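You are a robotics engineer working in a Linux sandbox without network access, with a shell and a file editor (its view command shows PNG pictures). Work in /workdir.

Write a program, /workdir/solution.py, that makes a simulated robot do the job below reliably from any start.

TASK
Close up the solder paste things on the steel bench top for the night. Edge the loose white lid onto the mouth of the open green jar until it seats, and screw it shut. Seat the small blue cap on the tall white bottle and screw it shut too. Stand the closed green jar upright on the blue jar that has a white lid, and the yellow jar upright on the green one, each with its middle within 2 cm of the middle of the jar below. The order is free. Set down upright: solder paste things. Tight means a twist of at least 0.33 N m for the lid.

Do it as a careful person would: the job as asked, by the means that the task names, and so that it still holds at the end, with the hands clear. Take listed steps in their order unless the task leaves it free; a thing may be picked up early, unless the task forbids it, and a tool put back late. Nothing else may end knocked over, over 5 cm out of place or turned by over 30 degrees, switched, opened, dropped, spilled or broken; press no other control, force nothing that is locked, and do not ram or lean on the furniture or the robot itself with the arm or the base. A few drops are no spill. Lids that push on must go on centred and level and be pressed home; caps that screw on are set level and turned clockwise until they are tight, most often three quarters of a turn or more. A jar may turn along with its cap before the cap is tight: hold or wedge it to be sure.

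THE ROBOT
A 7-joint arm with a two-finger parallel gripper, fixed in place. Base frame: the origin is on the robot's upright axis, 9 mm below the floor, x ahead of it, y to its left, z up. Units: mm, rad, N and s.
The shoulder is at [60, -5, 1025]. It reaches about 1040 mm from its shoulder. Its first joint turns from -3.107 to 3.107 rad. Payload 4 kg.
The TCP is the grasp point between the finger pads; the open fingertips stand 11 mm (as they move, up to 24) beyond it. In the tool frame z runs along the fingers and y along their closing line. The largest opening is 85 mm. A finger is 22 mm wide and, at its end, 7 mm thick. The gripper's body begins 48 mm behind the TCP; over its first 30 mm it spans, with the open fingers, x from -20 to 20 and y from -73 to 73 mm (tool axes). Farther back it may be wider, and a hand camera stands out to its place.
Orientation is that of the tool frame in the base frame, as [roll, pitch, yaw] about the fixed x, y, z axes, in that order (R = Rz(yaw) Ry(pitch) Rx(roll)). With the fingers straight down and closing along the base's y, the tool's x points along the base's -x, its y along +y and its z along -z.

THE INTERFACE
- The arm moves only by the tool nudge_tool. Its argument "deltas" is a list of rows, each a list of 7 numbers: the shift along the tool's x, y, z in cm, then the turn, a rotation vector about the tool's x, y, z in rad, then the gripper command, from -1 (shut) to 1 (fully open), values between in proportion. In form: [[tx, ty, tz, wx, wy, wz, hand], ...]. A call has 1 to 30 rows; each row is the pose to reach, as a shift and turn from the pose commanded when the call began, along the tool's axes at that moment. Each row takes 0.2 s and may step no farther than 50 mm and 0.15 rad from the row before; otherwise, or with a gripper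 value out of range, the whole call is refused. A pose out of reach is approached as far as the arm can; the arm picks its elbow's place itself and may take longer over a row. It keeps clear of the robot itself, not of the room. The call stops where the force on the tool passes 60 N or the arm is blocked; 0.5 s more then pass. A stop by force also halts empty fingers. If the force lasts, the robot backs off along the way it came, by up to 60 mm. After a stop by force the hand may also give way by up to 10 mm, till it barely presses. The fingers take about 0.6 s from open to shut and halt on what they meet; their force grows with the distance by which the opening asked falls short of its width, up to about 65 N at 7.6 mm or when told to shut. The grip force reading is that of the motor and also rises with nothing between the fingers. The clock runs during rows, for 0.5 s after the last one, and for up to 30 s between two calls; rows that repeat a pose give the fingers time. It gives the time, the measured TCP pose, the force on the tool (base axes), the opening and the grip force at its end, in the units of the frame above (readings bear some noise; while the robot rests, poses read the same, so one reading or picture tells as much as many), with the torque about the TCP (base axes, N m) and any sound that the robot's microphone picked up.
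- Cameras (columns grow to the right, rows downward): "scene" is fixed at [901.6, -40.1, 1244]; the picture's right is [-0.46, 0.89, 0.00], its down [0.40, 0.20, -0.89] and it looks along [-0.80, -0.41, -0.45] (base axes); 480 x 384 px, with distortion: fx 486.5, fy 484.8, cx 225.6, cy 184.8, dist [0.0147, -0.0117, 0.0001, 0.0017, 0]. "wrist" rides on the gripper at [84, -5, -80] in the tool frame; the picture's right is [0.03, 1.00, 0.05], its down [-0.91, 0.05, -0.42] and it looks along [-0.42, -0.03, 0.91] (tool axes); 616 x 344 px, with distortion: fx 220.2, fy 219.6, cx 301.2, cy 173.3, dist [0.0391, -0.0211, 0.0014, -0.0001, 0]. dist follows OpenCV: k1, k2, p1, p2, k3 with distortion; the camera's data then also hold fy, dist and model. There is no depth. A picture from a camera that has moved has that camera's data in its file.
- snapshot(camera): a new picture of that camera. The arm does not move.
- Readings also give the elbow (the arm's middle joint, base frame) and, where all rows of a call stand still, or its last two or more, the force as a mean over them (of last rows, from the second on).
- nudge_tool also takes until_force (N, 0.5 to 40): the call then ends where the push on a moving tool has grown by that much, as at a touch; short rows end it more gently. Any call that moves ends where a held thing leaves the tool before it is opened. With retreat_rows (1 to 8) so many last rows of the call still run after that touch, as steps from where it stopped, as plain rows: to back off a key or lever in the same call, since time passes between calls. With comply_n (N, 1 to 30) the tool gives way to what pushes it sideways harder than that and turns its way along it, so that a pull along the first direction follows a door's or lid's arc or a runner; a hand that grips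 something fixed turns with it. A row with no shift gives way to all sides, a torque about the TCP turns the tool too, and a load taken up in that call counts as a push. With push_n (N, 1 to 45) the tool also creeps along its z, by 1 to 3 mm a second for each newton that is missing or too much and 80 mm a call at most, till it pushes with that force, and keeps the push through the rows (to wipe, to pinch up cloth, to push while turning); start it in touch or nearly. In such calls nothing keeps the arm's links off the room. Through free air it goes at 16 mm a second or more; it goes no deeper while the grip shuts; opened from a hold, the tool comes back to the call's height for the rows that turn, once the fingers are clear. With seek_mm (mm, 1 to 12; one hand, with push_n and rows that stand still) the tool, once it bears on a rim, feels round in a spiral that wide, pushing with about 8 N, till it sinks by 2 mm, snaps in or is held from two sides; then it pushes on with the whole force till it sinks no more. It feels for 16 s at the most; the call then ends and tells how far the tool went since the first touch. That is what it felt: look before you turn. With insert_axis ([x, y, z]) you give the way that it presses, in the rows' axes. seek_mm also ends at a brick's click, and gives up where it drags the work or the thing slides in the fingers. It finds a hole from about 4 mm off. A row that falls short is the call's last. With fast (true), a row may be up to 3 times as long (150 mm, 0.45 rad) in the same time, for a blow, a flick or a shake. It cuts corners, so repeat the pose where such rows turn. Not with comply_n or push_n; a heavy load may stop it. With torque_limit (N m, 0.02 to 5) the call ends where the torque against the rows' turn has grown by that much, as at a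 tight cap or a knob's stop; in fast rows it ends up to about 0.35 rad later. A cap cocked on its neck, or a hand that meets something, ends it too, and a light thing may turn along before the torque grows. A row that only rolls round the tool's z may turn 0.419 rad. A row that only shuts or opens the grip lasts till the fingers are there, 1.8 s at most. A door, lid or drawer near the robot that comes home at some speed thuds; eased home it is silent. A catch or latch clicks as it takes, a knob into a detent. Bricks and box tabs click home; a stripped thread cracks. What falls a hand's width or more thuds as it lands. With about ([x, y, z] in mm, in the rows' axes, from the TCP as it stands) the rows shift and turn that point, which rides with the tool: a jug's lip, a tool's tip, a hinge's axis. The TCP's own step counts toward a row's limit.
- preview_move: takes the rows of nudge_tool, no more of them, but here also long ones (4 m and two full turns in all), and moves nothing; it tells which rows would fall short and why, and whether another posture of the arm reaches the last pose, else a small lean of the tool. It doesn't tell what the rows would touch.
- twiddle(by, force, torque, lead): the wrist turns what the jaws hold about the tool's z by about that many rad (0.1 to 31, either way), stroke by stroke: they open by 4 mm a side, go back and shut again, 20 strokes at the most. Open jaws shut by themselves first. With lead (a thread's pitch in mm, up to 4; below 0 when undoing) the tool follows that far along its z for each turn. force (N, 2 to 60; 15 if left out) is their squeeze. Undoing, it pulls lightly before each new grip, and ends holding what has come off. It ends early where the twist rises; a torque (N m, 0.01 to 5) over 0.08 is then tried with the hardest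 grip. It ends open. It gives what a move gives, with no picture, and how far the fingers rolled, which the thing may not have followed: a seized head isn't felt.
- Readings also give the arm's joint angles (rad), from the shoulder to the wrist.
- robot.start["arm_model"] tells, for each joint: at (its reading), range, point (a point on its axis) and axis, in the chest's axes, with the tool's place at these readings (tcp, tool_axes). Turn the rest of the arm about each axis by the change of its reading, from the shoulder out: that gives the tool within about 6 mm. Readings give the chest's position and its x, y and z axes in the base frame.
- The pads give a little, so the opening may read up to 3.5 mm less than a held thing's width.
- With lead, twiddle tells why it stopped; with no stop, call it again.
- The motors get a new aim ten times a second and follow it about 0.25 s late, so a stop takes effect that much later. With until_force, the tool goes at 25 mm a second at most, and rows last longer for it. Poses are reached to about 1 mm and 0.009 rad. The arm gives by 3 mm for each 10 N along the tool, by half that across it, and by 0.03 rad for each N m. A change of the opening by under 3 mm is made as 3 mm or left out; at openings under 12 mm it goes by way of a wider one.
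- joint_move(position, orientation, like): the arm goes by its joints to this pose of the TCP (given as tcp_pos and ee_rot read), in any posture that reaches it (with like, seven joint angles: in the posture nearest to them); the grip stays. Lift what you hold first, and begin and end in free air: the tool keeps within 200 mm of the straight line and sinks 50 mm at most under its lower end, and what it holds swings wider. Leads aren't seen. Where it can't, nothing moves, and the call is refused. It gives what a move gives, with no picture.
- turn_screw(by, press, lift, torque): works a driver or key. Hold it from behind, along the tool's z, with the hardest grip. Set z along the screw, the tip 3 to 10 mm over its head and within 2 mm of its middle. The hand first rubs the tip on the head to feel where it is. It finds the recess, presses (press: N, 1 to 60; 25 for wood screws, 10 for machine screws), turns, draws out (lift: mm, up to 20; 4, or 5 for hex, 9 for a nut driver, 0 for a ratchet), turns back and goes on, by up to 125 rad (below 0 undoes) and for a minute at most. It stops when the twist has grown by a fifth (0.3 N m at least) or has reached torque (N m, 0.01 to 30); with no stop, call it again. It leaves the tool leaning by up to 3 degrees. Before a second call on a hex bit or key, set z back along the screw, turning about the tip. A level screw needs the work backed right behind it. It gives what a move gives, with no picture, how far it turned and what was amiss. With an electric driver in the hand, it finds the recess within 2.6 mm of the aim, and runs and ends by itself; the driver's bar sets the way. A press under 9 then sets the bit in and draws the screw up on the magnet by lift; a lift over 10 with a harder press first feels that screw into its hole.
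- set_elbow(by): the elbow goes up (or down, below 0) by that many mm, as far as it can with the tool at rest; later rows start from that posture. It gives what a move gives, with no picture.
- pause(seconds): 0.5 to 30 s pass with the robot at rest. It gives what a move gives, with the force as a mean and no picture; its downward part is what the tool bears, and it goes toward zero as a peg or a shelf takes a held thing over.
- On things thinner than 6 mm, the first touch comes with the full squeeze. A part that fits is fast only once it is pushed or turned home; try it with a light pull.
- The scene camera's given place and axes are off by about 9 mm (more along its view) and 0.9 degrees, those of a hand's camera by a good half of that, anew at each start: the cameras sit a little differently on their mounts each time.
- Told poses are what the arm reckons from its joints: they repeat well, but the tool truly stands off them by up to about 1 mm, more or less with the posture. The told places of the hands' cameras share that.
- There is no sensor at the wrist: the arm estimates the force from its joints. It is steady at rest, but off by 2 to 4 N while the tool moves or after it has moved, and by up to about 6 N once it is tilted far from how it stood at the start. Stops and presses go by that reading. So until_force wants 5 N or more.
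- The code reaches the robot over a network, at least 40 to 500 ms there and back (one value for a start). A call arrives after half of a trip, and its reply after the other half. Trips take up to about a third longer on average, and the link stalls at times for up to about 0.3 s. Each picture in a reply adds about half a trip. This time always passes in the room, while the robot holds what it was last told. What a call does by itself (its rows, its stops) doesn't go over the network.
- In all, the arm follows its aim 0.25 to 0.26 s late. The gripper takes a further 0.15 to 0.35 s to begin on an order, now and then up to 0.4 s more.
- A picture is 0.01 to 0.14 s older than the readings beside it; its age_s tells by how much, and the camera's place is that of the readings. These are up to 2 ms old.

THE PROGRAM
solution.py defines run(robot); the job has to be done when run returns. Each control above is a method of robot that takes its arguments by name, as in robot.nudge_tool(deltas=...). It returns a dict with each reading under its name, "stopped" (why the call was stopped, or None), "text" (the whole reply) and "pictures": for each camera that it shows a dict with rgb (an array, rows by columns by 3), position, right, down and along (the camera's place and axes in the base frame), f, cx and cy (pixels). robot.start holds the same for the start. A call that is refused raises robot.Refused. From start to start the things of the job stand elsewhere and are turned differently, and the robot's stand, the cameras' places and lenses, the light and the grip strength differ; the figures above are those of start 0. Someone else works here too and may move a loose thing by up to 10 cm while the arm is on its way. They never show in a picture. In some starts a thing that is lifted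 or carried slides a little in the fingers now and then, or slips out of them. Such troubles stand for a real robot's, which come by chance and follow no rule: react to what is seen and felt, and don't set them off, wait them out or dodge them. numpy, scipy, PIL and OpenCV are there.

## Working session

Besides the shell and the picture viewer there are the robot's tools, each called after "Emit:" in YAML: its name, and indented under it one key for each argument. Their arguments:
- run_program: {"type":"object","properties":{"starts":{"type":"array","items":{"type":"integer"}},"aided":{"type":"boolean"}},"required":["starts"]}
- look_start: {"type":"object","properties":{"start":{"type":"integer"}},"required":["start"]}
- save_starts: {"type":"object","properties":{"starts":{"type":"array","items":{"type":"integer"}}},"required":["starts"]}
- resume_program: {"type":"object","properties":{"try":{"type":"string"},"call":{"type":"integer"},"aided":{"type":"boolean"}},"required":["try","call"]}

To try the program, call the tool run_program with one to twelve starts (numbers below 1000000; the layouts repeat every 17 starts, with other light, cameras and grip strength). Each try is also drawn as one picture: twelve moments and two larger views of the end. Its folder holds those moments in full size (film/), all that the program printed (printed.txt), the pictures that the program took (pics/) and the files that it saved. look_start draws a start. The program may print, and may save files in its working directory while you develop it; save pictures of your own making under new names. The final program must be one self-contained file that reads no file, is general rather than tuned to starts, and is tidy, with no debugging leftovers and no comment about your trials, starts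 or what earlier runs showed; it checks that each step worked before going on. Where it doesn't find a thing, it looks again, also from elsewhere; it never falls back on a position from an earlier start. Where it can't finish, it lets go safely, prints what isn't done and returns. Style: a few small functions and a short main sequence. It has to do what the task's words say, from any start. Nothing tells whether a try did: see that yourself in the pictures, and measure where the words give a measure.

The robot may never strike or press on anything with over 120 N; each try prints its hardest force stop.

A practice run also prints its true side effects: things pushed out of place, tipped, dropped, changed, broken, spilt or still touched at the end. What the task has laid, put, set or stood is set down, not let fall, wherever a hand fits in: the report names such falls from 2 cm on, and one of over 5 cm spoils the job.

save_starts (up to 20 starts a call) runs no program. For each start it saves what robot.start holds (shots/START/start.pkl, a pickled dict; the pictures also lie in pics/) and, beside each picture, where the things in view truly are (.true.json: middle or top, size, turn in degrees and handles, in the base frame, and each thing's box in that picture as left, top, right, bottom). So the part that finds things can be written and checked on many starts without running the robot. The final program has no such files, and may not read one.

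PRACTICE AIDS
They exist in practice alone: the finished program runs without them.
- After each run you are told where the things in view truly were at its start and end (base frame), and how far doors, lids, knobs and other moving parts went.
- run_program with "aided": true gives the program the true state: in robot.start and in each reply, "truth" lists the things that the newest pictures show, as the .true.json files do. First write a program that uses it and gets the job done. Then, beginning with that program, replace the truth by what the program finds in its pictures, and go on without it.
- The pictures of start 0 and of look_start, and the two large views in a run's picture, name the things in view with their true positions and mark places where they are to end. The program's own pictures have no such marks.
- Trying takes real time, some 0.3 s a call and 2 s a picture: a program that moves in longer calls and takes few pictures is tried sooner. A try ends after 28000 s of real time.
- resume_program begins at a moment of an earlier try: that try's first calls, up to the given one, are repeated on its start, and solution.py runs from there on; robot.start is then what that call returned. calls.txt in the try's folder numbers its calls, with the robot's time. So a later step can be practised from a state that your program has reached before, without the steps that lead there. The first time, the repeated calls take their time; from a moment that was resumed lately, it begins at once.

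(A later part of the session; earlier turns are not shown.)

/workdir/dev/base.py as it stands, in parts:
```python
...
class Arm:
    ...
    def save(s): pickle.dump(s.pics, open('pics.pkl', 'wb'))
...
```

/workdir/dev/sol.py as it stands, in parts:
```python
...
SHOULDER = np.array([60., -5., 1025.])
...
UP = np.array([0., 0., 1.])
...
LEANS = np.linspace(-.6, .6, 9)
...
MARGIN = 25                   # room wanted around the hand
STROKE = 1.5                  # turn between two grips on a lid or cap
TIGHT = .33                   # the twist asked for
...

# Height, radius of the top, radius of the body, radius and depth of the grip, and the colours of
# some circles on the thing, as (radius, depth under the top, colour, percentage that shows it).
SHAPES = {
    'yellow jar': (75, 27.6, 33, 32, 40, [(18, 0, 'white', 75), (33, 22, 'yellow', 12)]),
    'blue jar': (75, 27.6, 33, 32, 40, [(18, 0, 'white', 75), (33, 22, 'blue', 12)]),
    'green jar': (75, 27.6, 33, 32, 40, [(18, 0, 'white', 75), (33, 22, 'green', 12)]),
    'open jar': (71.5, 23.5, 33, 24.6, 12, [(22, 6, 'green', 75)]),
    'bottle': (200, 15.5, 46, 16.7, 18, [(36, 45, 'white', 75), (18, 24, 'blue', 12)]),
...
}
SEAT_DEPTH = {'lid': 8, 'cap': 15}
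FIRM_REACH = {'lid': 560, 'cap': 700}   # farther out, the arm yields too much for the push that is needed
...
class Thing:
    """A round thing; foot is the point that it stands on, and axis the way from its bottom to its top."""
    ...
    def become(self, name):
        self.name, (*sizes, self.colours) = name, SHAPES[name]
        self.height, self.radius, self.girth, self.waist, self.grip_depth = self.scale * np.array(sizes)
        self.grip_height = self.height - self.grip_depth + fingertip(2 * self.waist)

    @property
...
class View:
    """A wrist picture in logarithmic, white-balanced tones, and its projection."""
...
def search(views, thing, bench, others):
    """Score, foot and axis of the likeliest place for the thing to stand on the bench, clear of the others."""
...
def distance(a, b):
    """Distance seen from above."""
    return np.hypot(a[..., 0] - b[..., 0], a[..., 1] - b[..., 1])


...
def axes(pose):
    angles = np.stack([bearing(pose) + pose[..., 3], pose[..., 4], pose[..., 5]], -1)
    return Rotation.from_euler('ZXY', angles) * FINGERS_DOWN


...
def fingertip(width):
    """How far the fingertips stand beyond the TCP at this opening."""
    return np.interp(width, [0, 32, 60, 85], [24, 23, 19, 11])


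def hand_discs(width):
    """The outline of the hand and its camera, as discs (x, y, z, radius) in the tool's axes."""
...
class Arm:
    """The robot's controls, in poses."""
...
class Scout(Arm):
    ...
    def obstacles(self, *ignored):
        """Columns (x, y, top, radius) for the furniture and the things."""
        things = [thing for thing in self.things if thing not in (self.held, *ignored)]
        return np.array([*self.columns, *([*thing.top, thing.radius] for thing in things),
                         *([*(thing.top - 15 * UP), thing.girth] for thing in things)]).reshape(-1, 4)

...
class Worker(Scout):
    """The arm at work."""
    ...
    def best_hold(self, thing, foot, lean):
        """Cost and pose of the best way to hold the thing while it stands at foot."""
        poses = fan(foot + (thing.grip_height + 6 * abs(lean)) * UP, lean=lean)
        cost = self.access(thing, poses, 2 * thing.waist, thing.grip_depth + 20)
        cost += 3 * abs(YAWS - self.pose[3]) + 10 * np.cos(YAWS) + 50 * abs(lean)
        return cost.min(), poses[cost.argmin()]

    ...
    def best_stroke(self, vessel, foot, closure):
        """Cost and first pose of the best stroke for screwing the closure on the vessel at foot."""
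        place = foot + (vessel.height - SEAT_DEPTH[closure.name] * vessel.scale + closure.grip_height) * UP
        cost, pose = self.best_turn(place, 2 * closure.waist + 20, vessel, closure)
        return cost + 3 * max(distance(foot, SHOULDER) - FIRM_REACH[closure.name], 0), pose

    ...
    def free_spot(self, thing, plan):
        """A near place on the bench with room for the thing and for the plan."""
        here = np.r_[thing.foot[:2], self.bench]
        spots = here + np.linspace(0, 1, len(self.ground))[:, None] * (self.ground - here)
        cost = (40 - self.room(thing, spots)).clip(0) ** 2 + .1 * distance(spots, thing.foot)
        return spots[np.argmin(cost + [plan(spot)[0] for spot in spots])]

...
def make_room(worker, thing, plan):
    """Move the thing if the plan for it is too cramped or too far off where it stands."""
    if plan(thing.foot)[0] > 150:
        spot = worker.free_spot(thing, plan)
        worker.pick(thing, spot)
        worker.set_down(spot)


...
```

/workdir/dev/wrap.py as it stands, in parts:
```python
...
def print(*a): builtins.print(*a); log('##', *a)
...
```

```bash
cd /workdir && grep -n "'open jar':" dev/sol_v*.py; grep -n "'green jar': (" dev/sol_v*.py; for s in 126 127 130 132; do echo == $s; awk '{printf "%s:%s:%s ", $1,$2,substr($4,1,3); if (NF>4) {for(i=5;i<=NF;i++) printf "%s ", $i}}' runs/032_start$s/calls.txt | tr ' ' '\n' | sed -n 135,215p | tr '\n' ' '; echo; done; ls runs/032_start127/pics | head -80 | tr '\n' ' '; cat dev/wrap.py
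```

```text
dev/sol_v1.py:31:    'open jar': (71.5, 23.5, 33, 12, [(22, 6, 'green', 75)]),
dev/sol_v2.py:33:    'open jar': (71.5, 23.5, 33, 12, [(22, 6, 'green', 75)]),
dev/sol_v2.py:40:CLOSED = {'open jar': 'green jar', 'bottle': 'capped bottle'}
dev/sol_v3.py:33:    'open jar': (71.5, 23.5, 33, 24.6, 12, [(22, 6, 'green', 75)]),
dev/sol_v3.py:40:CLOSED = {'open jar': 'green jar', 'bottle': 'capped bottle'}
dev/sol_v4.py:34:    'open jar': (71.5, 23.5, 33, 24.6, 12, [(22, 6, 'green', 75)]),
dev/sol_v4.py:41:CLOSED = {'open jar': 'green jar', 'bottle': 'capped bottle'}
dev/sol_v5.py:35:    'open jar': (71.5, 23.5, 33, 24.6, 12, [(22, 6, 'green', 75)]),
dev/sol_v5.py:43:CLOSED = {'open jar': 'green jar', 'bottle': 'capped bottle'}
dev/sol_v6.py:36:    'open jar': (71.5, 23.5, 33, 24.6, 12, [(22, 6, 'green', 75)]),
dev/sol_v6.py:44:CLOSED = {'open jar': 'green jar', 'bottle': 'capped bottle'}
dev/sol_v1.py:30:    'green jar': (75, 27.6, 33, 12, [(18, 0, 'white', 75), (33, 22, 'green', 12)]),
dev/sol_v2.py:32:    'green jar': (75, 27.6, 33, 12, [(18, 0, 'white', 75), (33, 22, 'green', 12)]),
dev/sol_v3.py:32:    'green jar': (75, 27.6, 33, 32.6, 40, [(18, 0, 'white', 75), (33, 22, 'green', 12)]),
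dev/sol_v4.py:33:    'green jar': (75, 27.6, 33, 32, 40, [(18, 0, 'white', 75), (33, 22, 'green', 12)]),
dev/sol_v5.py:34:    'green jar': (75, 27.6, 33, 32, 40, [(18, 0, 'white', 75), (33, 22, 'green', 12)]),
dev/sol_v6.py:35:    'green jar': (75, 27.6, 33, 32, 40, [(18, 0, 'white', 75), (33, 22, 'green', 12)]),
== 126
135:272.9:nud 136:274.3:nud 137:276.6:set 138:289.2:nud 139:291.1:nud 140:292.2:pau 141:292.2:sna 142:294.9:nud 143:296.0:pau 144:296.1:sna 145:297.7:nud 146:298.7:nud 147:305.3:nud 148:307.1:nud 149:310.0:nud 150:310.8:nud 151:311.6:nud 152:311.7:sna 153:313.7:nud 154:314.4:nud 155:315.2:nud 156:316.0:nud 157:318.0:nud 158:318.9:nud 159:320.6:nud 160:321.6:nud 161:322.7:nud 162:324.1:nud 163:326.2:set 164:330.7:nud 165:331.8:pau 166:331.9:sna 167:332.9:nud 168:334.0:nud 169:334.8:nud 170:335.7:set 171:342.3:nud 172:345.1:nud 173:347.2:joi 174:348.0:nud 175:349.1:pau 176:349.2:sna 177:351.2:nud 178:352.3:pau 179:352.3:sna 180:353.7:nud 181:354.8:pau 182:354.9:sna 183:356.1:nud 184:357.2:pau 185:357.3:sna 186:359.3:nud 187:360.4:pau 188:360.4:sna 189:362.4:nud 190:363.5:pau 191:363.6:sna 192:365.6:nud 193:366.7:pau 194:366.7:sna 195:368.0:nud 196:369.1:pau 197:369.1:sna 198:370.5:nud 199:371.6:pau 200:371.7:sna 201:373.1:nud 202:374.2:pau 203:374.3:sna 204:375.5:nud 205:376.6:pau 206:376.7:sna 207:378.1:nud 208:379.1:pau 209:379.2:sna 210:380.5:nud 211:381.6:pau 212:381.6:sna 213:382.9:nud 214:384.0:pau 215:384.1:sna 
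== 127
135:269.8:nud 136:270.9:pau 137:271.9:pau 138:273.0:pau 139:274.0:pau 140:275.1:pau 141:276.8:nud 142:278.9:nud 143:280.0:nud 144:280.9:nud 145:281.9:nud 146:282.9:nud 147:283.8:nud 148:284.8:nud 149:285.8:nud 150:286.7:nud 151:287.5:nud 152:289.6:nud 153:291.2:nud 154:292.1:nud 155:293.4:nud 156:294.9:set 157:308.2:nud 158:310.3:nud 159:311.4:pau 160:311.4:sna 161:313.9:nud 162:314.9:pau 163:315.0:sna 164:316.5:nud 165:317.4:nud 166:321.6:nud 167:322.4:nud 168:323.1:nud 169:323.9:nud 170:324.0:sna 171:325.9:nud 172:326.8:nud 173:327.5:nud 174:329.3:nud 175:330.0:nud 176:331.4:nud 177:332.7:nud 178:334.0:nud 179:334.8:set 180:336.0:nud 181:340.5:nud 182:341.6:pau 183:341.6:sna 184:343.1:nud 185:346.7:nud 186:346.8:sna 187:349.9:nud 188:350.9:nud 189:351.9:pau 190:352.0:sna 191:354.4:nud 192:355.5:pau 193:355.5:sna 194:356.6:nud 195:357.6:nud 196:361.6:nud 197:362.3:nud 198:362.4:sna 199:364.4:nud 200:365.1:nud 201:366.5:nud 202:367.4:nud 203:368.9:nud 204:370.9:nud 205:372.1:nud 206:373.0:nud 207:374.2:nud 208:375.3:set 209:377.0:nud 210:383.5:nud 211:386.3:nud 212:392.3:nud 213:393.3:pau 214:393.4:sna 215:394.8:nud 
== 130
135:298.5:set 136:313.0:nud 137:316.1:nud 138:317.2:pau 139:317.4:sna 140:320.3:nud 141:321.5:pau 142:321.7:sna 143:323.4:nud 144:324.5:nud 145:326.9:nud 146:330.1:nud 147:331.7:nud 148:331.9:sna 149:334.1:nud 150:335.9:nud 151:337.5:nud 152:339.9:nud 153:341.9:nud 154:343.2:nud 155:344.5:nud 156:345.5:set 157:349.7:nud 158:350.9:pau 159:351.1:sna 160:352.2:nud 161:353.5:nud 162:354.4:nud 163:355.4:set 164:359.1:nud 165:360.9:joi 166:361.8:nud 167:363.0:pau 168:363.2:sna 169:364.6:nud 170:365.8:pau 171:366.0:sna 172:367.5:nud 173:368.7:pau 174:368.9:sna 175:370.5:nud 176:371.6:pau 177:371.8:sna 178:373.4:nud 179:374.6:pau 180:374.8:sna 181:376.2:nud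 182:377.4:pau 183:377.5:sna 184:379.7:nud 185:380.9:pau 186:381.1:sna 187:382.6:nud 188:383.8:pau 189:384.0:sna 190:385.4:nud 191:386.6:pau 192:386.8:sna 193:388.3:nud 194:389.5:pau 195:389.7:sna 196:391.2:nud 197:392.4:pau 198:392.6:sna 199:394.0:nud 200:395.2:pau 201:395.4:sna 202:397.1:nud 203:398.3:pau 204:398.4:sna 205:399.8:nud 206:401.0:pau 207:401.2:sna 208:402.8:nud 209:404.0:pau 210:404.1:sna 211:405.6:nud 212:406.7:pau 213:406.9:sna 214:408.9:nud 215:410.1:pau 
== 132
135:292.6:nud 136:293.7:nud 137:294.6:nud 138:296.9:nud 139:298.6:nud 140:299.8:nud 141:301.1:nud 142:302.5:set 143:312.8:nud 144:315.2:nud 145:316.4:pau 146:316.6:sna 147:320.3:nud 148:321.5:pau 149:321.7:sna 150:323.5:nud 151:325.2:nud 152:331.5:nud 153:335.3:nud 154:335.5:sna 155:337.0:nud 156:338.3:nud 157:339.3:nud 158:340.3:set 159:345.2:nud 160:349.3:joi 161:350.2:nud 162:351.4:pau 163:351.6:sna 164:353.1:nud 165:354.4:pau 166:354.6:sna 167:356.2:nud 168:357.4:pau 169:357.6:sna 170:359.8:nud 171:361.1:pau 172:361.3:sna 173:363.5:nud 174:364.8:pau 175:365.0:sna 176:367.2:nud 177:368.4:pau 178:368.6:sna 179:370.8:nud 180:372.1:pau 181:372.3:sna 182:374.5:nud 183:375.7:pau 184:375.9:sna 185:378.1:nud 186:379.3:pau 187:379.5:sna 188:381.1:nud 189:382.3:pau 190:382.5:sna 191:384.0:nud 192:385.2:pau 193:385.4:sna 194:387.1:nud 195:388.3:pau 196:388.5:sna 197:389.9:nud 198:391.1:pau 199:391.4:sna 200:392.8:nud 201:394.0:pau 202:394.2:sna 203:395.7:nud 204:396.9:pau 205:397.1:sna 206:398.5:nud 207:399.7:pau 208:399.9:sna 209:401.4:nud 210:402.6:pau 211:402.9:sna 212:404.4:nud 213:405.6:pau 214:405.8:sna 215:407.5:nud 
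000_scene.json 000_scene.png 000_wrist.json 000_wrist.png 005_wrist.json 005_wrist.png 008_wrist.json 008_wrist.png 012_wrist.json 012_wrist.png 015_wrist.json 015_wrist.png 019_wrist.json 019_wrist.png 022_wrist.json 022_wrist.png 025_wrist.json 025_wrist.png 029_wrist.json 029_wrist.png 032_wrist.json 032_wrist.png 036_wrist.json 036_wrist.png 039_wrist.json 039_wrist.png 042_wrist.json 042_wrist.png 046_wrist.json 046_wrist.png 049_wrist.json 049_wrist.png 053_wrist.json 053_wrist.png 056_wrist.json 056_wrist.png 060_wrist.json 060_wrist.png 063_wrist.json 063_wrist.png 067_wrist.json 067_wrist.png 072_wrist.json 072_wrist.png 075_wrist.json 075_wrist.png 077_wrist.json 077_wrist.png 079_wrist.json 079_wrist.png 089_wrist.json 089_wrist.png 094_wrist.json 094_wrist.png 102_wrist.json 102_wrist.png 111_wrist.json 111_wrist.png 117_wrist.json 117_wrist.png 120_wrist.json 120_wrist.png 125_wrist.json 125_wrist.png 184_wrist.json 184_wrist.png 187_wrist.json 187_wrist.png 194_wrist.json 194_wrist.png 208_wrist.json 208_wrist.png 212_wrist.json 212_wrist.png 216_wrist.json 216_wrist.png 219_wrist.json 219_wrist.png 225_wrist.json 225_wrist.png 

# ================= development wrapper
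import pickle, sys, time, traceback, builtins
np.set_printoptions(suppress=True, precision=2, linewidth=220)
_LOG = open('log.txt', 'w'); _PICS = []; _W = {}
def log(*a): builtins.print(*a, file=_LOG, flush=True)
def print(*a): builtins.print(*a); log('##', *a)
_KEYS = ('time_s','tcp_pos','ee_rot','force','torque','grip_width','grasp_force','joint angles','elbow','chest position','chest axes')
def _where():
    f = sys._getframe(2); n = []
    while f and f.f_code.co_name not in ('run', 'attempt'):
        if f.f_code.co_name not in ('nudge', 'g', '<listcomp>', '<lambda>'): n.append(f.f_code.co_name)
        f = f.f_back
    return '>'.join(n[::-1])
class _Proxy:
    def __init__(s, r): s.r = r; s.start = r.start; s.Refused = r.Refused; s.last = r.start; _W['truth'] = r.start.get('truth')
    def __getattr__(s, name):
        def call(**k):
            r = getattr(s.r, name)(**k); w = _where()
            if name == 'snapshot':
                _W['truth'] = r.get('truth')
                p = dict(r['pictures'][k['camera']]); p.update(reading={q: s.last[q] for q in _KEYS}, tag=w, truth=r.get('truth')); _PICS.append(p)
                if 'sweep' not in w: log('   pic', len(_PICS) - 1, w)
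                for t in r.get('truth') or []:
                    if t['name'] in ('lid', 'solder paste jar', 'alcohol bottle'):
                        c = np.array(t['centre']); seen = _W.setdefault('seen', [])
                        if all(np.linalg.norm(c - q) > 2.5 for q in seen):
                            seen.append(c); rel = Rotation.from_euler('xyz', s.last['ee_rot']).inv().apply(c - s.last['tcp_pos'])
                            if len(_PICS) > 19: log('   TRUE', len(_PICS) - 1, t['name'][-6:], c, 'tilt', t['tilt'], 'rel', rel.round(1))
                return r
            s.last = r
            extra = [l[:110] for l in r['text'].split('\n') if not l.startswith(('joints allow','stopped in','mean force')) and l.split(':')[0] not in _KEYS]
            if name != 'pause' and ('sweep' not in w or extra or r['stopped'] or name != 'nudge_tool'):
                a = Arm(s); a.reading = r
                log('t%.0f' % r['time_s'], w, len(k.get('deltas', [])), '%.1f %.1f %.1f | %.2f %.3f %.3f' % tuple(a.pose), 'F', *r['force'], 'Tz', r['torque'][2], 'w', r['grip_width'], 'g', r['grasp_force'], 'q7 %.2f' % r['joint angles'][6], 'ez %.0f' % r['elbow'][2], str(r['stopped'] or '')[:60], *extra)
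            return r
        return call
def _true(top):
    T = [t for t in _W.get('truth') or [] if 'foot_top_z' in t and abs(t['foot_top_z'][1] - top[2]) < 25]
    if not T: return ''
    t = min(T, key=lambda t: distance(np.array(t['centre']), top))
    return 'err %s' % (top - [*t['centre'][:2], t['foot_top_z'][1]])
def _spy(name, show):
    f = globals()[name]
    def g(*a, **k):
        r = f(*a, **k); show(r, *a); return r
    globals()[name] = g
_spy('pinpoint', lambda r, v, t, *a: 'fit_mount' in _where() or log('   pinpoint', t.name, t.top, None if r is None else r - t.top, '' if r is None else _true(r)))
_spy('fit_mount', lambda r, *a: (_W.__setitem__('mount', r[0]), log('   mount', r[0][:3], r[0][3:] * 1000, r[1])))
_spy('search', lambda r, v, t, *a: r[0] and log('   search', t.name, '%.2f' % r[0], r[1], _true(r[1] + t.height * UP)))
_spy('search_fallen', lambda r, v, t, *a: log('   FALLEN', t.name, *r))
_spy('furniture', lambda r, v, t, b: _W.update(columns=r, bench=b))
_spy('rim_rise', lambda r, v, top, *a: log('   rim_rise', r, _true(top + r * UP)))
def _spym(name):
    f = getattr(Worker, name)
    def g(s, *a, **k):
        r = f(s, *a, **k); log('   RES', name, [x for x in a if np.isscalar(x)], np.round(r, 2)); return r
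    setattr(Worker, name, g)
for _n in ('proud', 'stroke', 'tighten', 'free_spot', 'feel_top'): _spym(_n)
_run = run
def run(robot):
    t = time.time()
    try: _run(_Proxy(robot))
    except Exception: log(traceback.format_exc()); raise
    finally:
        log('real', time.time() - t, 'cpu', time.process_time()); pickle.dump(dict(pics=_PICS, columns=_W.get('columns'), mount=_W.get('mount'), bench=_W.get('bench')), open('pics.pkl', 'wb'))
```

```bash
cd /workdir && python - <<'EOF'
import glob
from PIL import Image, ImageDraw
ims=[]
for s in range(125,137):
    f=sorted(glob.glob(f'runs/032_start{s}/film/*.png'))[-1]
    im=Image.open(f).convert('RGB'); ImageDraw.Draw(im).text((4,4),str(s),fill='yellow'); ims.append(im)
w,h=ims[0].size; print(w,h)
M=Image.new('RGB',(4*w,3*h))
for i,im in enumerate(ims): M.paste(im,(i%4*w,i//4*h))
M.thumbnail((1800,1800)); M.save('/tmp/ends.png')
EOF
```

```text
640 400
```

View /tmp/ends.png

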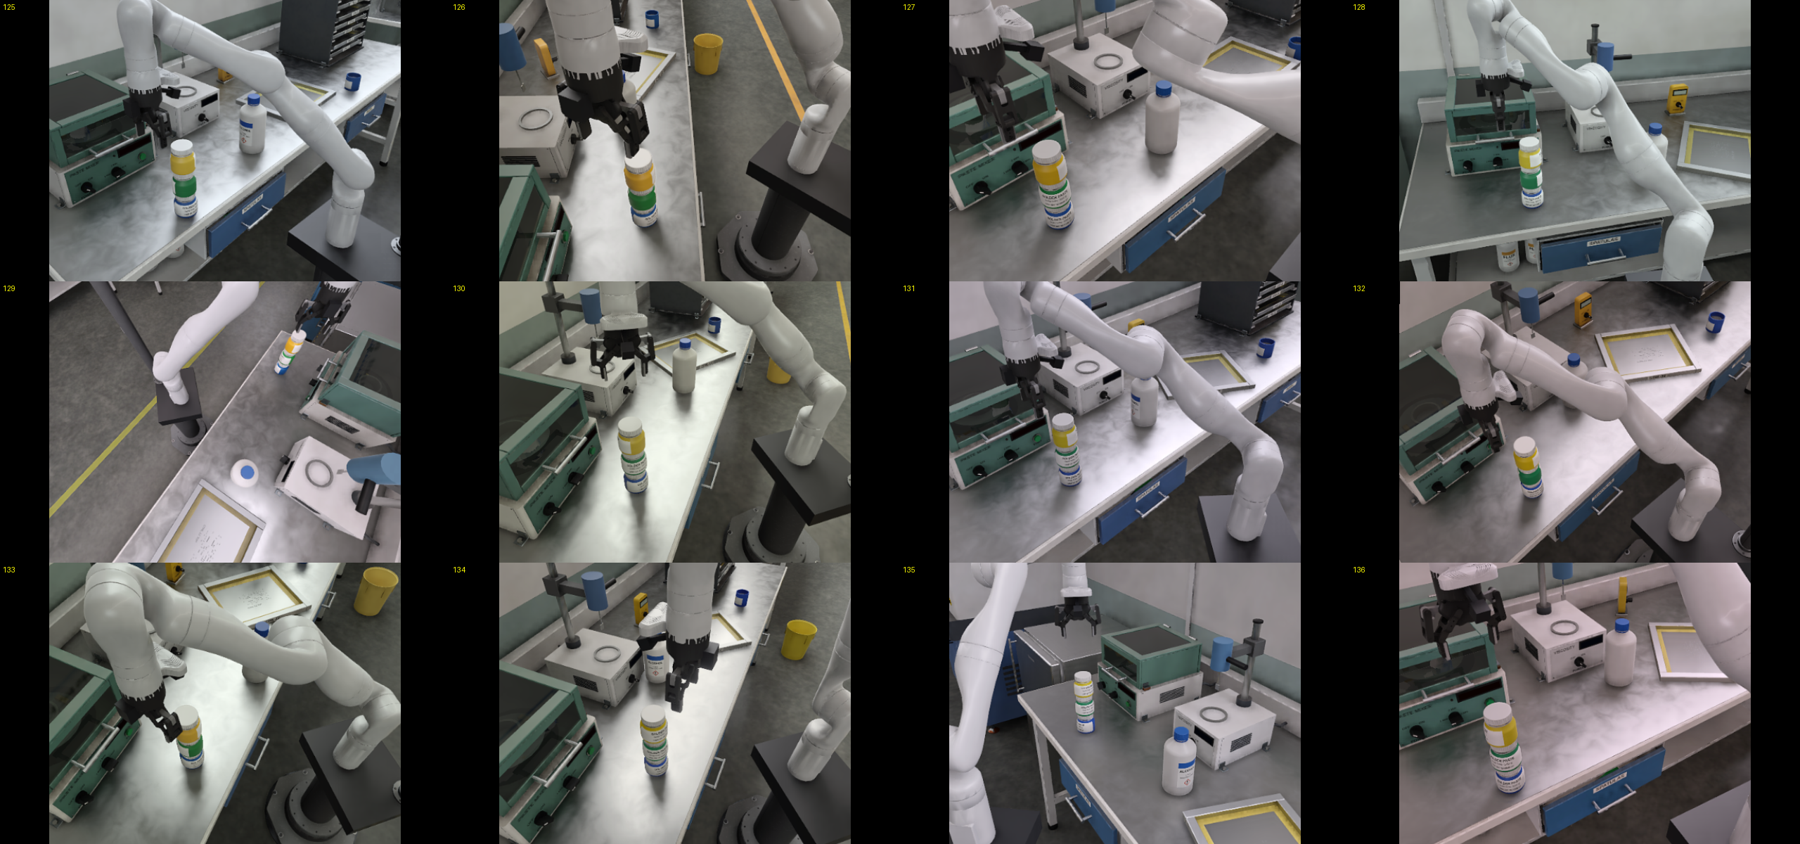

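```bash
cd /workdir && cat > dev/t_body.py <<'EOF'
import pickle,sys,glob,re,numpy as np
sys.path.insert(0,'/workdir/dev')
from sol import *
np.set_printoptions(suppress=True,precision=2)
class R: start=None
seen=set(); S={}
for f in sorted(glob.glob('/workdir/runs/*/pics.pkl'))[::-1]:
    run=f.split('/')[-2]; st=run.split('start')[1]
    if st in seen or int(run[:3])<16: continue
    D=pickle.load(open(f,'rb'))
    if not isinstance(D,dict) or D.get('bench') is None: continue
    seen.add(st)
    sw=[p for p in D['pics'] if 'sweep' in p['tag']][:19]
    V=[]
    for p in sw:
        a=Arm(R);a.reading=p['reading'];V.append(View(p,a.pose,D['mount']))
    found=[]
    for name in ('yellow jar','blue jar','open jar','bottle','cap','lid'):
        th=Thing(name,D['bench']); s,ft,_=search(V,th,D['bench'],found)
        if s: th.foot=ft; found.append(th)
    S[st]=dict(feet={t.name:t.foot for t in found},columns=D['columns'],bench=D['bench'],reading=sw[0]['reading'],pos=sw[0]['position'],mount=D['mount'])
pickle.dump(S,open('/workdir/dev/scenes.pkl','wb'))
EOF
timeout 570 python dev/t_body.py; cat > dev/t_body2.py <<'EOF'
import pickle,sys,numpy as np
sys.path.insert(0,'/workdir/dev')
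import sol
from sol import *
np.set_printoptions(suppress=True,precision=2)
S=pickle.load(open('/workdir/dev/scenes.pkl','rb'))
def worker(D):
    class R: start=dict(D['reading'],pictures={'wrist':{'position':D['pos']}})
    w=Worker(R); w.bench=D['bench']; w.columns=D['columns']; w.mount=D['mount']
    for n,f in D['feet'].items():
        t=Thing(n,w.bench); t.foot=f; w.things.append(t)
    w.ground = np.random.default_rng(0).dirichlet([.5] * 6, 300) @ [thing.foot for thing in w.things]
    return w
def gaps(w,pose,width,thing):
    cols=w.obstacles(thing); out=[]
    for *o,r in hand_discs(min(width,85)):
        m=pose[:3]+axes(pose).apply(o)-r*abs(pose[5])*UP
        out.append(np.maximum(distance(m,cols)-r-cols[:,3],m[2]-cols[:,2]).min())
    return min(out)
if __name__=='__main__':
  for st,D in sorted(S.items(),key=lambda k:int(k[0])%17):
    w=worker(D); y,b,g,bo,cap,lid=w.things
    plan=lambda f:w.best_stroke(g,f,lid)
    c=plan(g.foot)[0]; line=f'{st:>4} L{int(st)%17:2} need {c:6.0f} r {distance(g.foot,SHOULDER):.0f}'
    if c>150:
        spot=w.free_spot(g,plan); line+=f' carry {distance(spot,g.foot):4.0f}'
        for waist,depth in ((24.6,12),(32,32),(32,40)):
            SHAPES['open jar']=(71.5,23.5,33,waist,depth,SHAPES['open jar'][-1]); g.become('open jar')
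            lean=min(LEANS,key=lambda l:sum(w.best_hold(g,f,l)[0] for f in (g.foot,spot)))
            cost,pose=w.best_hold(g,g.foot,lean)
            line+=f' | {cost:6.0f} lean {lean:5.2f} gap {gaps(w,pose,2*g.waist+20,g):4.0f}'
    print(line)
EOF
timeout 400 python dev/t_body2.py
```

```text
 102 L 0 need   2035 r 591 carry   31 |      9 lean  0.15 gap   23 |      9 lean  0.30 gap   32 |      9 lean  0.30 gap   32
  17 L 0 need   2035 r 591 carry   31 |      3 lean  0.15 gap   25 |      9 lean  0.15 gap   23 |      9 lean  0.15 gap   23
  18 L 1 need     13 r 506
   1 L 1 need     13 r 507
 103 L 1 need     13 r 507
 104 L 2 need     13 r 460
   3 L 3 need   4931 r 659 carry  156 |   3244 lean -0.60 gap   -3 |   4173 lean -0.60 gap   -9 |   4269 lean  0.60 gap  -14
 105 L 3 need   4519 r 657 carry  154 |   1754 lean -0.60 gap    2 |   1907 lean  0.60 gap   -1 |   1906 lean  0.60 gap   -1
  37 L 3 need   5195 r 659 carry  156 |   2539 lean -0.60 gap    2 |   2891 lean  0.60 gap   -7 |   2889 lean  0.60 gap   -7
 106 L 4 need   9840 r 651 carry  102 |   1362 lean  0.45 gap    2 |   1791 lean  0.45 gap   -2 |   1790 lean  0.45 gap   -2
   4 L 4 need   8876 r 653 carry  102 |   1390 lean  0.45 gap    3 |   1867 lean  0.45 gap   -2 |   1861 lean  0.45 gap   -2
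  38 L 4 need   8127 r 648 carry   92 |    417 lean  0.45 gap   12 |    996 lean  0.45 gap   -2 |    996 lean  0.45 gap   -2
   5 L 5 need    326 r 603 carry   54 |     -6 lean  0.00 gap   35 |     -6 lean  0.00 gap   35 |     -6 lean  0.00 gap   35
 124 L 5 need    505 r 603 carry   54 |     -6 lean  0.00 gap   29 |     -6 lean  0.00 gap   29 |     -6 lean  0.00 gap   29
 107 L 5 need    637 r 603 carry   54 |     -6 lean  0.00 gap   32 |     -6 lean  0.00 gap   30 |     -6 lean  0.00 gap   30
  22 L 5 need    415 r 604 carry   54 |     -6 lean  0.00 gap   31 |     -6 lean  0.00 gap   31 |     -6 lean  0.00 gap   31
 108 L 6 need   1400 r 607 carry   49 |      2 lean  0.15 gap   26 |      2 lean  0.15 gap   26 |      2 lean  0.15 gap   26
  23 L 6 need   2089 r 609 carry   49 |      9 lean  0.30 gap   33 |      9 lean  0.30 gap   33 |      9 lean  0.30 gap   33
 109 L 7 need    571 r 616 carry   62 |     -6 lean  0.00 gap   26 |      3 lean  0.15 gap   24 |      3 lean  0.15 gap   24
  41 L 7 need   1065 r 621 carry   74 |      2 lean  0.15 gap   27 |      9 lean  0.30 gap   31 |      9 lean  0.30 gap   31
 110 L 8 need    599 r 618 carry   67 |      2 lean  0.15 gap   30 |      2 lean  0.15 gap   29 |      8 lean  0.15 gap   23
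  42 L 8 need   1648 r 620 carry   67 |      2 lean  0.15 gap   26 |      2 lean  0.15 gap   26 |      8 lean  0.15 gap   23
   9 L 9 need    977 r 575 carry   20 |     -4 lean  0.00 gap   25 |     -4 lean  0.00 gap   25 |     -4 lean  0.00 gap   25
 111 L 9 need    712 r 575 carry   17 |     -5 lean  0.00 gap   25 |     -5 lean  0.00 gap   25 |     -5 lean  0.00 gap   25
  43 L 9 need   1213 r 575 carry   25 |      6 lean  0.00 gap   23 |      8 lean  0.00 gap   23 |      8 lean  0.00 gap   23
 112 L10 need     13 r 558
  28 L11 need   7099 r 712 carry  200 |   2135 lean -0.15 gap   -1 |   3113 lean -0.15 gap   -6 |   3472 lean  0.15 gap  -12
  12 L12 need     13 r 506
 115 L13 need   4804 r 688 carry  138 |    960 lean  0.45 gap    9 |   1264 lean  0.30 gap    4 |   1267 lean  0.30 gap    4
  30 L13 need   4687 r 690 carry  152 |   1815 lean  0.15 gap  -12 |   2353 lean  0.30 gap   -0 |   2334 lean  0.15 gap  -12
  48 L14 need    104 r 589
  16 L16 need   5872 r 593 carry   52 |     41 lean  0.45 gap   21 |     41 lean  0.45 gap   21 |     41 lean  0.45 gap   21
 101 L16 need   5532 r 593 carry   52 |     41 lean  0.45 gap   21 |     41 lean  0.45 gap   21 |     41 lean  0.45 gap   21
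  50 L16 need   5539 r 593 carry   52 |     41 lean  0.45 gap   21 |     41 lean  0.45 gap   21 |     41 lean  0.45 gap   21
```

```bash
cd /workdir && grep -n -A12 "def pick" dev/sol_v5.py; grep -H "under the hand\|has been moved\|has moved" runs/0[2-3]*/printed.txt; ls runs/032_start132/pics/*.png | wc -l; python - <<'EOF'
import json,glob
for s in (132,134):
    fs=sorted(glob.glob(f'runs/032_start{s}/pics/*_wrist.json'), key=lambda f:int(f.split('/')[-1].split('_')[0]))
    print(s)
    for i,f in enumerate(fs[:75]):
        j=json.load(open(f))
        p=j.get('position') or j.get('pos')
        if i>=28: print(f.split('/')[-1][:4],[round(x) for x in p],end='; ')
    print(j.keys())
EOF
```

```text
640:    def pick(self, thing, destination, leans=LEANS):
641-        """Take the thing, with a lean that suits both its place and its destination."""
642-        self.locate(thing)
643-        ends = (thing.foot, destination)
644-        lean = min(leans, key=lambda lean: sum(self.best_hold(thing, foot, lean)[0] for foot in ends))
645-        pose = self.best_hold(thing, thing.foot, lean)[1]
646-        self.approach(pose, 2 * thing.waist, thing.grip_depth + 20)
647-        if thing.foot[2] < self.bench + 5 and pinpoint(self.look(), thing, 3) is None:
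648-            raise Trouble(f'the {thing.name} is not under the hand')
649-        self.grasp(thing, pose, 2 * thing.waist)
650-
651-    def lower(self, pose, clearance):
652-        """Lower the load from this far above the pose till it bears."""
runs/027_start3/printed.txt:SETUP FAILED the yellow jar is not under the hand
runs/031_start16/printed.txt:Trouble: the yellow jar is not standing under the hand.
runs/032_start132/printed.txt:Trouble: the open jar is not standing under the hand.
runs/032_start134/printed.txt:Trouble: the open jar is not standing under the hand.
150
132
110_ [-54, -622, 1153]; 171_ [294, -651, 1105]; 174_ [294, -647, 1105]; 180_ [181, -602, 1001]; 189_ [-232, -246, 1269]; 193_ [-226, -337, 1268]; 196_ [-154, -317, 1269]; 199_ [-123, -401, 1269]; 202_ [-60, -366, 1269]; 205_ [-8, -436, 1268]; 209_ [44, -384, 1268]; 212_ [115, -438, 1269]; 215_ [150, -373, 1268]; 218_ [232, -408, 1268]; 221_ [247, -334, 1268]; 224_ [337, -344, 1268]; 227_ [330, -271, 1269]; 231_ [419, -254, 1268]; 234_ [393, -186, 1268]; 237_ [474, -145, 1269]; 240_ [430, -87, 1269]; 243_ [498, -26, 1268]; 246_ [438, 19, 1268]; 252_ [274, -702, 1146]; 257_ [314, -722, 1066]; 263_ [275, -703, 1104]; 268_ [274, -701, 1106]; 274_ [314, -721, 1066]; 287_ [248, -619, 1065]; 297_ [-1, -374, 1266]; 300_ [37, -437, 1266]; 303_ [103, -376, 1266]; 306_ [156, -426, 1266]; 309_ [204, -350, 1266]; 313_ [268, -382, 1266]; 316_ [294, -297, 1266]; 319_ [365, -311, 1266]; 322_ [364, -221, 1266]; 325_ [438, -215, 1266]; 328_ [413, -130, 1266]; 331_ [482, -103, 1266]; 334_ [432, -28, 1266]; 337_ [493, 16, 1266]; 340_ [424, 76, 1266]; 344_ [470, 136, 1264]; 347_ [388, 173, 1267]; 350_ [415, 243, 1266]; dict_keys(['position', 'right', 'down', 'along', 'f', 'cx', 'cy', 'fy', 'dist', 'model', 'age_s'])
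134
114_ [365, -558, 1126]; 118_ [364, -559, 1126]; 123_ [363, -558, 1125]; 128_ [365, -558, 1126]; 133_ [363, -558, 1126]; 136_ [365, -559, 1126]; 139_ [365, -558, 1125]; 142_ [363, -559, 1126]; 147_ [365, -558, 1125]; 150_ [366, -558, 1126]; 153_ [364, -556, 1126]; 156_ [365, -561, 1125]; 160_ [366, -558, 1125]; 163_ [366, -556, 1110]; 216_ [610, -218, 1054]; 221_ [609, -217, 1055]; 227_ [490, -222, 948]; 236_ [433, 24, 1268]; 240_ [493, -19, 1268]; 243_ [426, -79, 1267]; 246_ [472, -137, 1269]; 249_ [392, -179, 1267]; 252_ [420, -247, 1267]; 255_ [332, -261, 1268]; 258_ [339, -336, 1268]; 262_ [250, -327, 1267]; 265_ [236, -400, 1268]; 268_ [154, -367, 1267]; 271_ [121, -433, 1268]; 274_ [51, -379, 1269]; 277_ [0, -434, 1267]; 280_ [-51, -362, 1268]; 283_ [-116, -400, 1267]; 287_ [-147, -317, 1268]; 290_ [-217, -337, 1268]; 293_ [-225, -249, 1268]; 298_ [592, -286, 1014]; 301_ [632, -306, 1024]; 304_ [593, -288, 1014]; 307_ [594, -288, 1014]; 311_ [631, -306, 1024]; 326_ [447, -328, 955]; 330_ [382, -317, 946]; 338_ [543, -275, 1014]; 345_ [498, -220, 979]; 403_ [543, -284, 1018]; 407_ [501, -221, 1006]; dict_keys(['position', 'right', 'down', 'along', 'f', 'cx', 'cy', 'fy', 'dist', 'model', 'age_s'])
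```

```bash
cd /workdir && python - <<'EOF'
s=open('dev/sol.py').read()
def rep(a,b):
    global s
    assert s.count(a)==1,a
    s=s.replace(a,b)
i=s.index("# Height, radius of the top"); j=s.index("SEAT_DEPTH = ")
s=s[:i]+'''# Height, radius of the top, radius of the body, the grips as (radius, depth) with the surest first, and the
# colours of some circles on the thing, as (radius, depth under the top, colour, percentage that shows it).
SHAPES = {
    'yellow jar': (75, 27.6, 33, [(32, 40)], [(18, 0, 'white', 75), (33, 22, 'yellow', 12)]),
    'blue jar': (75, 27.6, 33, [(32, 40)], [(18, 0, 'white', 75), (33, 22, 'blue', 12)]),
    'green jar': (75, 27.6, 33, [(32, 40)], [(18, 0, 'white', 75), (33, 22, 'green', 12)]),
    'open jar': (71.5, 23.5, 33, [(32, 37), (24.6, 12)], [(22, 6, 'green', 75)]),
    'bottle': (200, 15.5, 46, [(16.7, 18)], [(36, 45, 'white', 75), (18, 24, 'blue', 12)]),
    'capped bottle': (204, 19.8, 46, [(19.8, 18)], [(12, 0, 'blue', 75), (36, 49, 'white', 75)]),
    'cap': (21.8, 19.8, 20, [(19.8, 18)], [(12, 0, 'blue', 75)]),
    'lid': (14.8, 27.6, 28, [(27.6, 11.5)], [(18, 0, 'white', 75)]),
}
'''+s[j:]
rep('''        self.name, (*sizes, self.colours) = name, SHAPES[name]
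        self.height, self.radius, self.girth, self.waist, self.grip_depth = self.scale * np.array(sizes)
        self.grip_height = self.height - self.grip_depth + fingertip(2 * self.waist)
''','''        self.name, (*sizes, grips, self.colours) = name, SHAPES[name]
        self.height, self.radius, self.girth = self.scale * np.array(sizes)
        self.grips = self.scale * np.array(grips)
        self.waist, self.grip_depth = self.grips[0]

    @property
    def grip_height(self):
        return self.height - self.grip_depth + fingertip(2 * self.waist)
''')
rep('''        lean = min(leans, key=lambda lean: sum(self.best_hold(thing, foot, lean)[0] for foot in ends))
        pose = self.best_hold(thing, thing.foot, lean)[1]
''','''        for grip in thing.grips:
            thing.waist, thing.grip_depth = grip
            lean = min(leans, key=lambda lean: sum(self.best_hold(thing, foot, lean)[0] for foot in ends))
            cost, pose = self.best_hold(thing, thing.foot, lean)
            if cost < CRAMPED:
                break
''')
rep("plan(thing.foot)[0] > 150","plan(thing.foot)[0] > CRAMPED")
rep('''STROKE = 1.5 ''','''CRAMPED = 150                 # the cost of a pose from which another way is sought
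STROKE = 1.5 ''')
open('dev/sol.py','w').write(s)
EOF
grep -n "grip_height" dev/sol.py; awk 'length>120' dev/sol.py; cp dev/sol.py solution.py; python -c "import solution as s; t=s.Thing('open jar',800); print(t.grip_height,t.waist)"
```

```text
75:    def grip_height(self):
455:            discs.append((*axes(self.hold).inv().apply(-self.held.grip_height * UP), self.held.girth))
608:        poses = fan(foot + (thing.grip_height + 6 * abs(lean)) * UP, lean=lean)
623:        place = foot + (vessel.height - SEAT_DEPTH[closure.name] * vessel.scale + closure.grip_height) * UP
703:        top = self.pose[:3] + (self.held.height - self.held.grip_height) * UP
52.36161616161616 32.323232323232325
```

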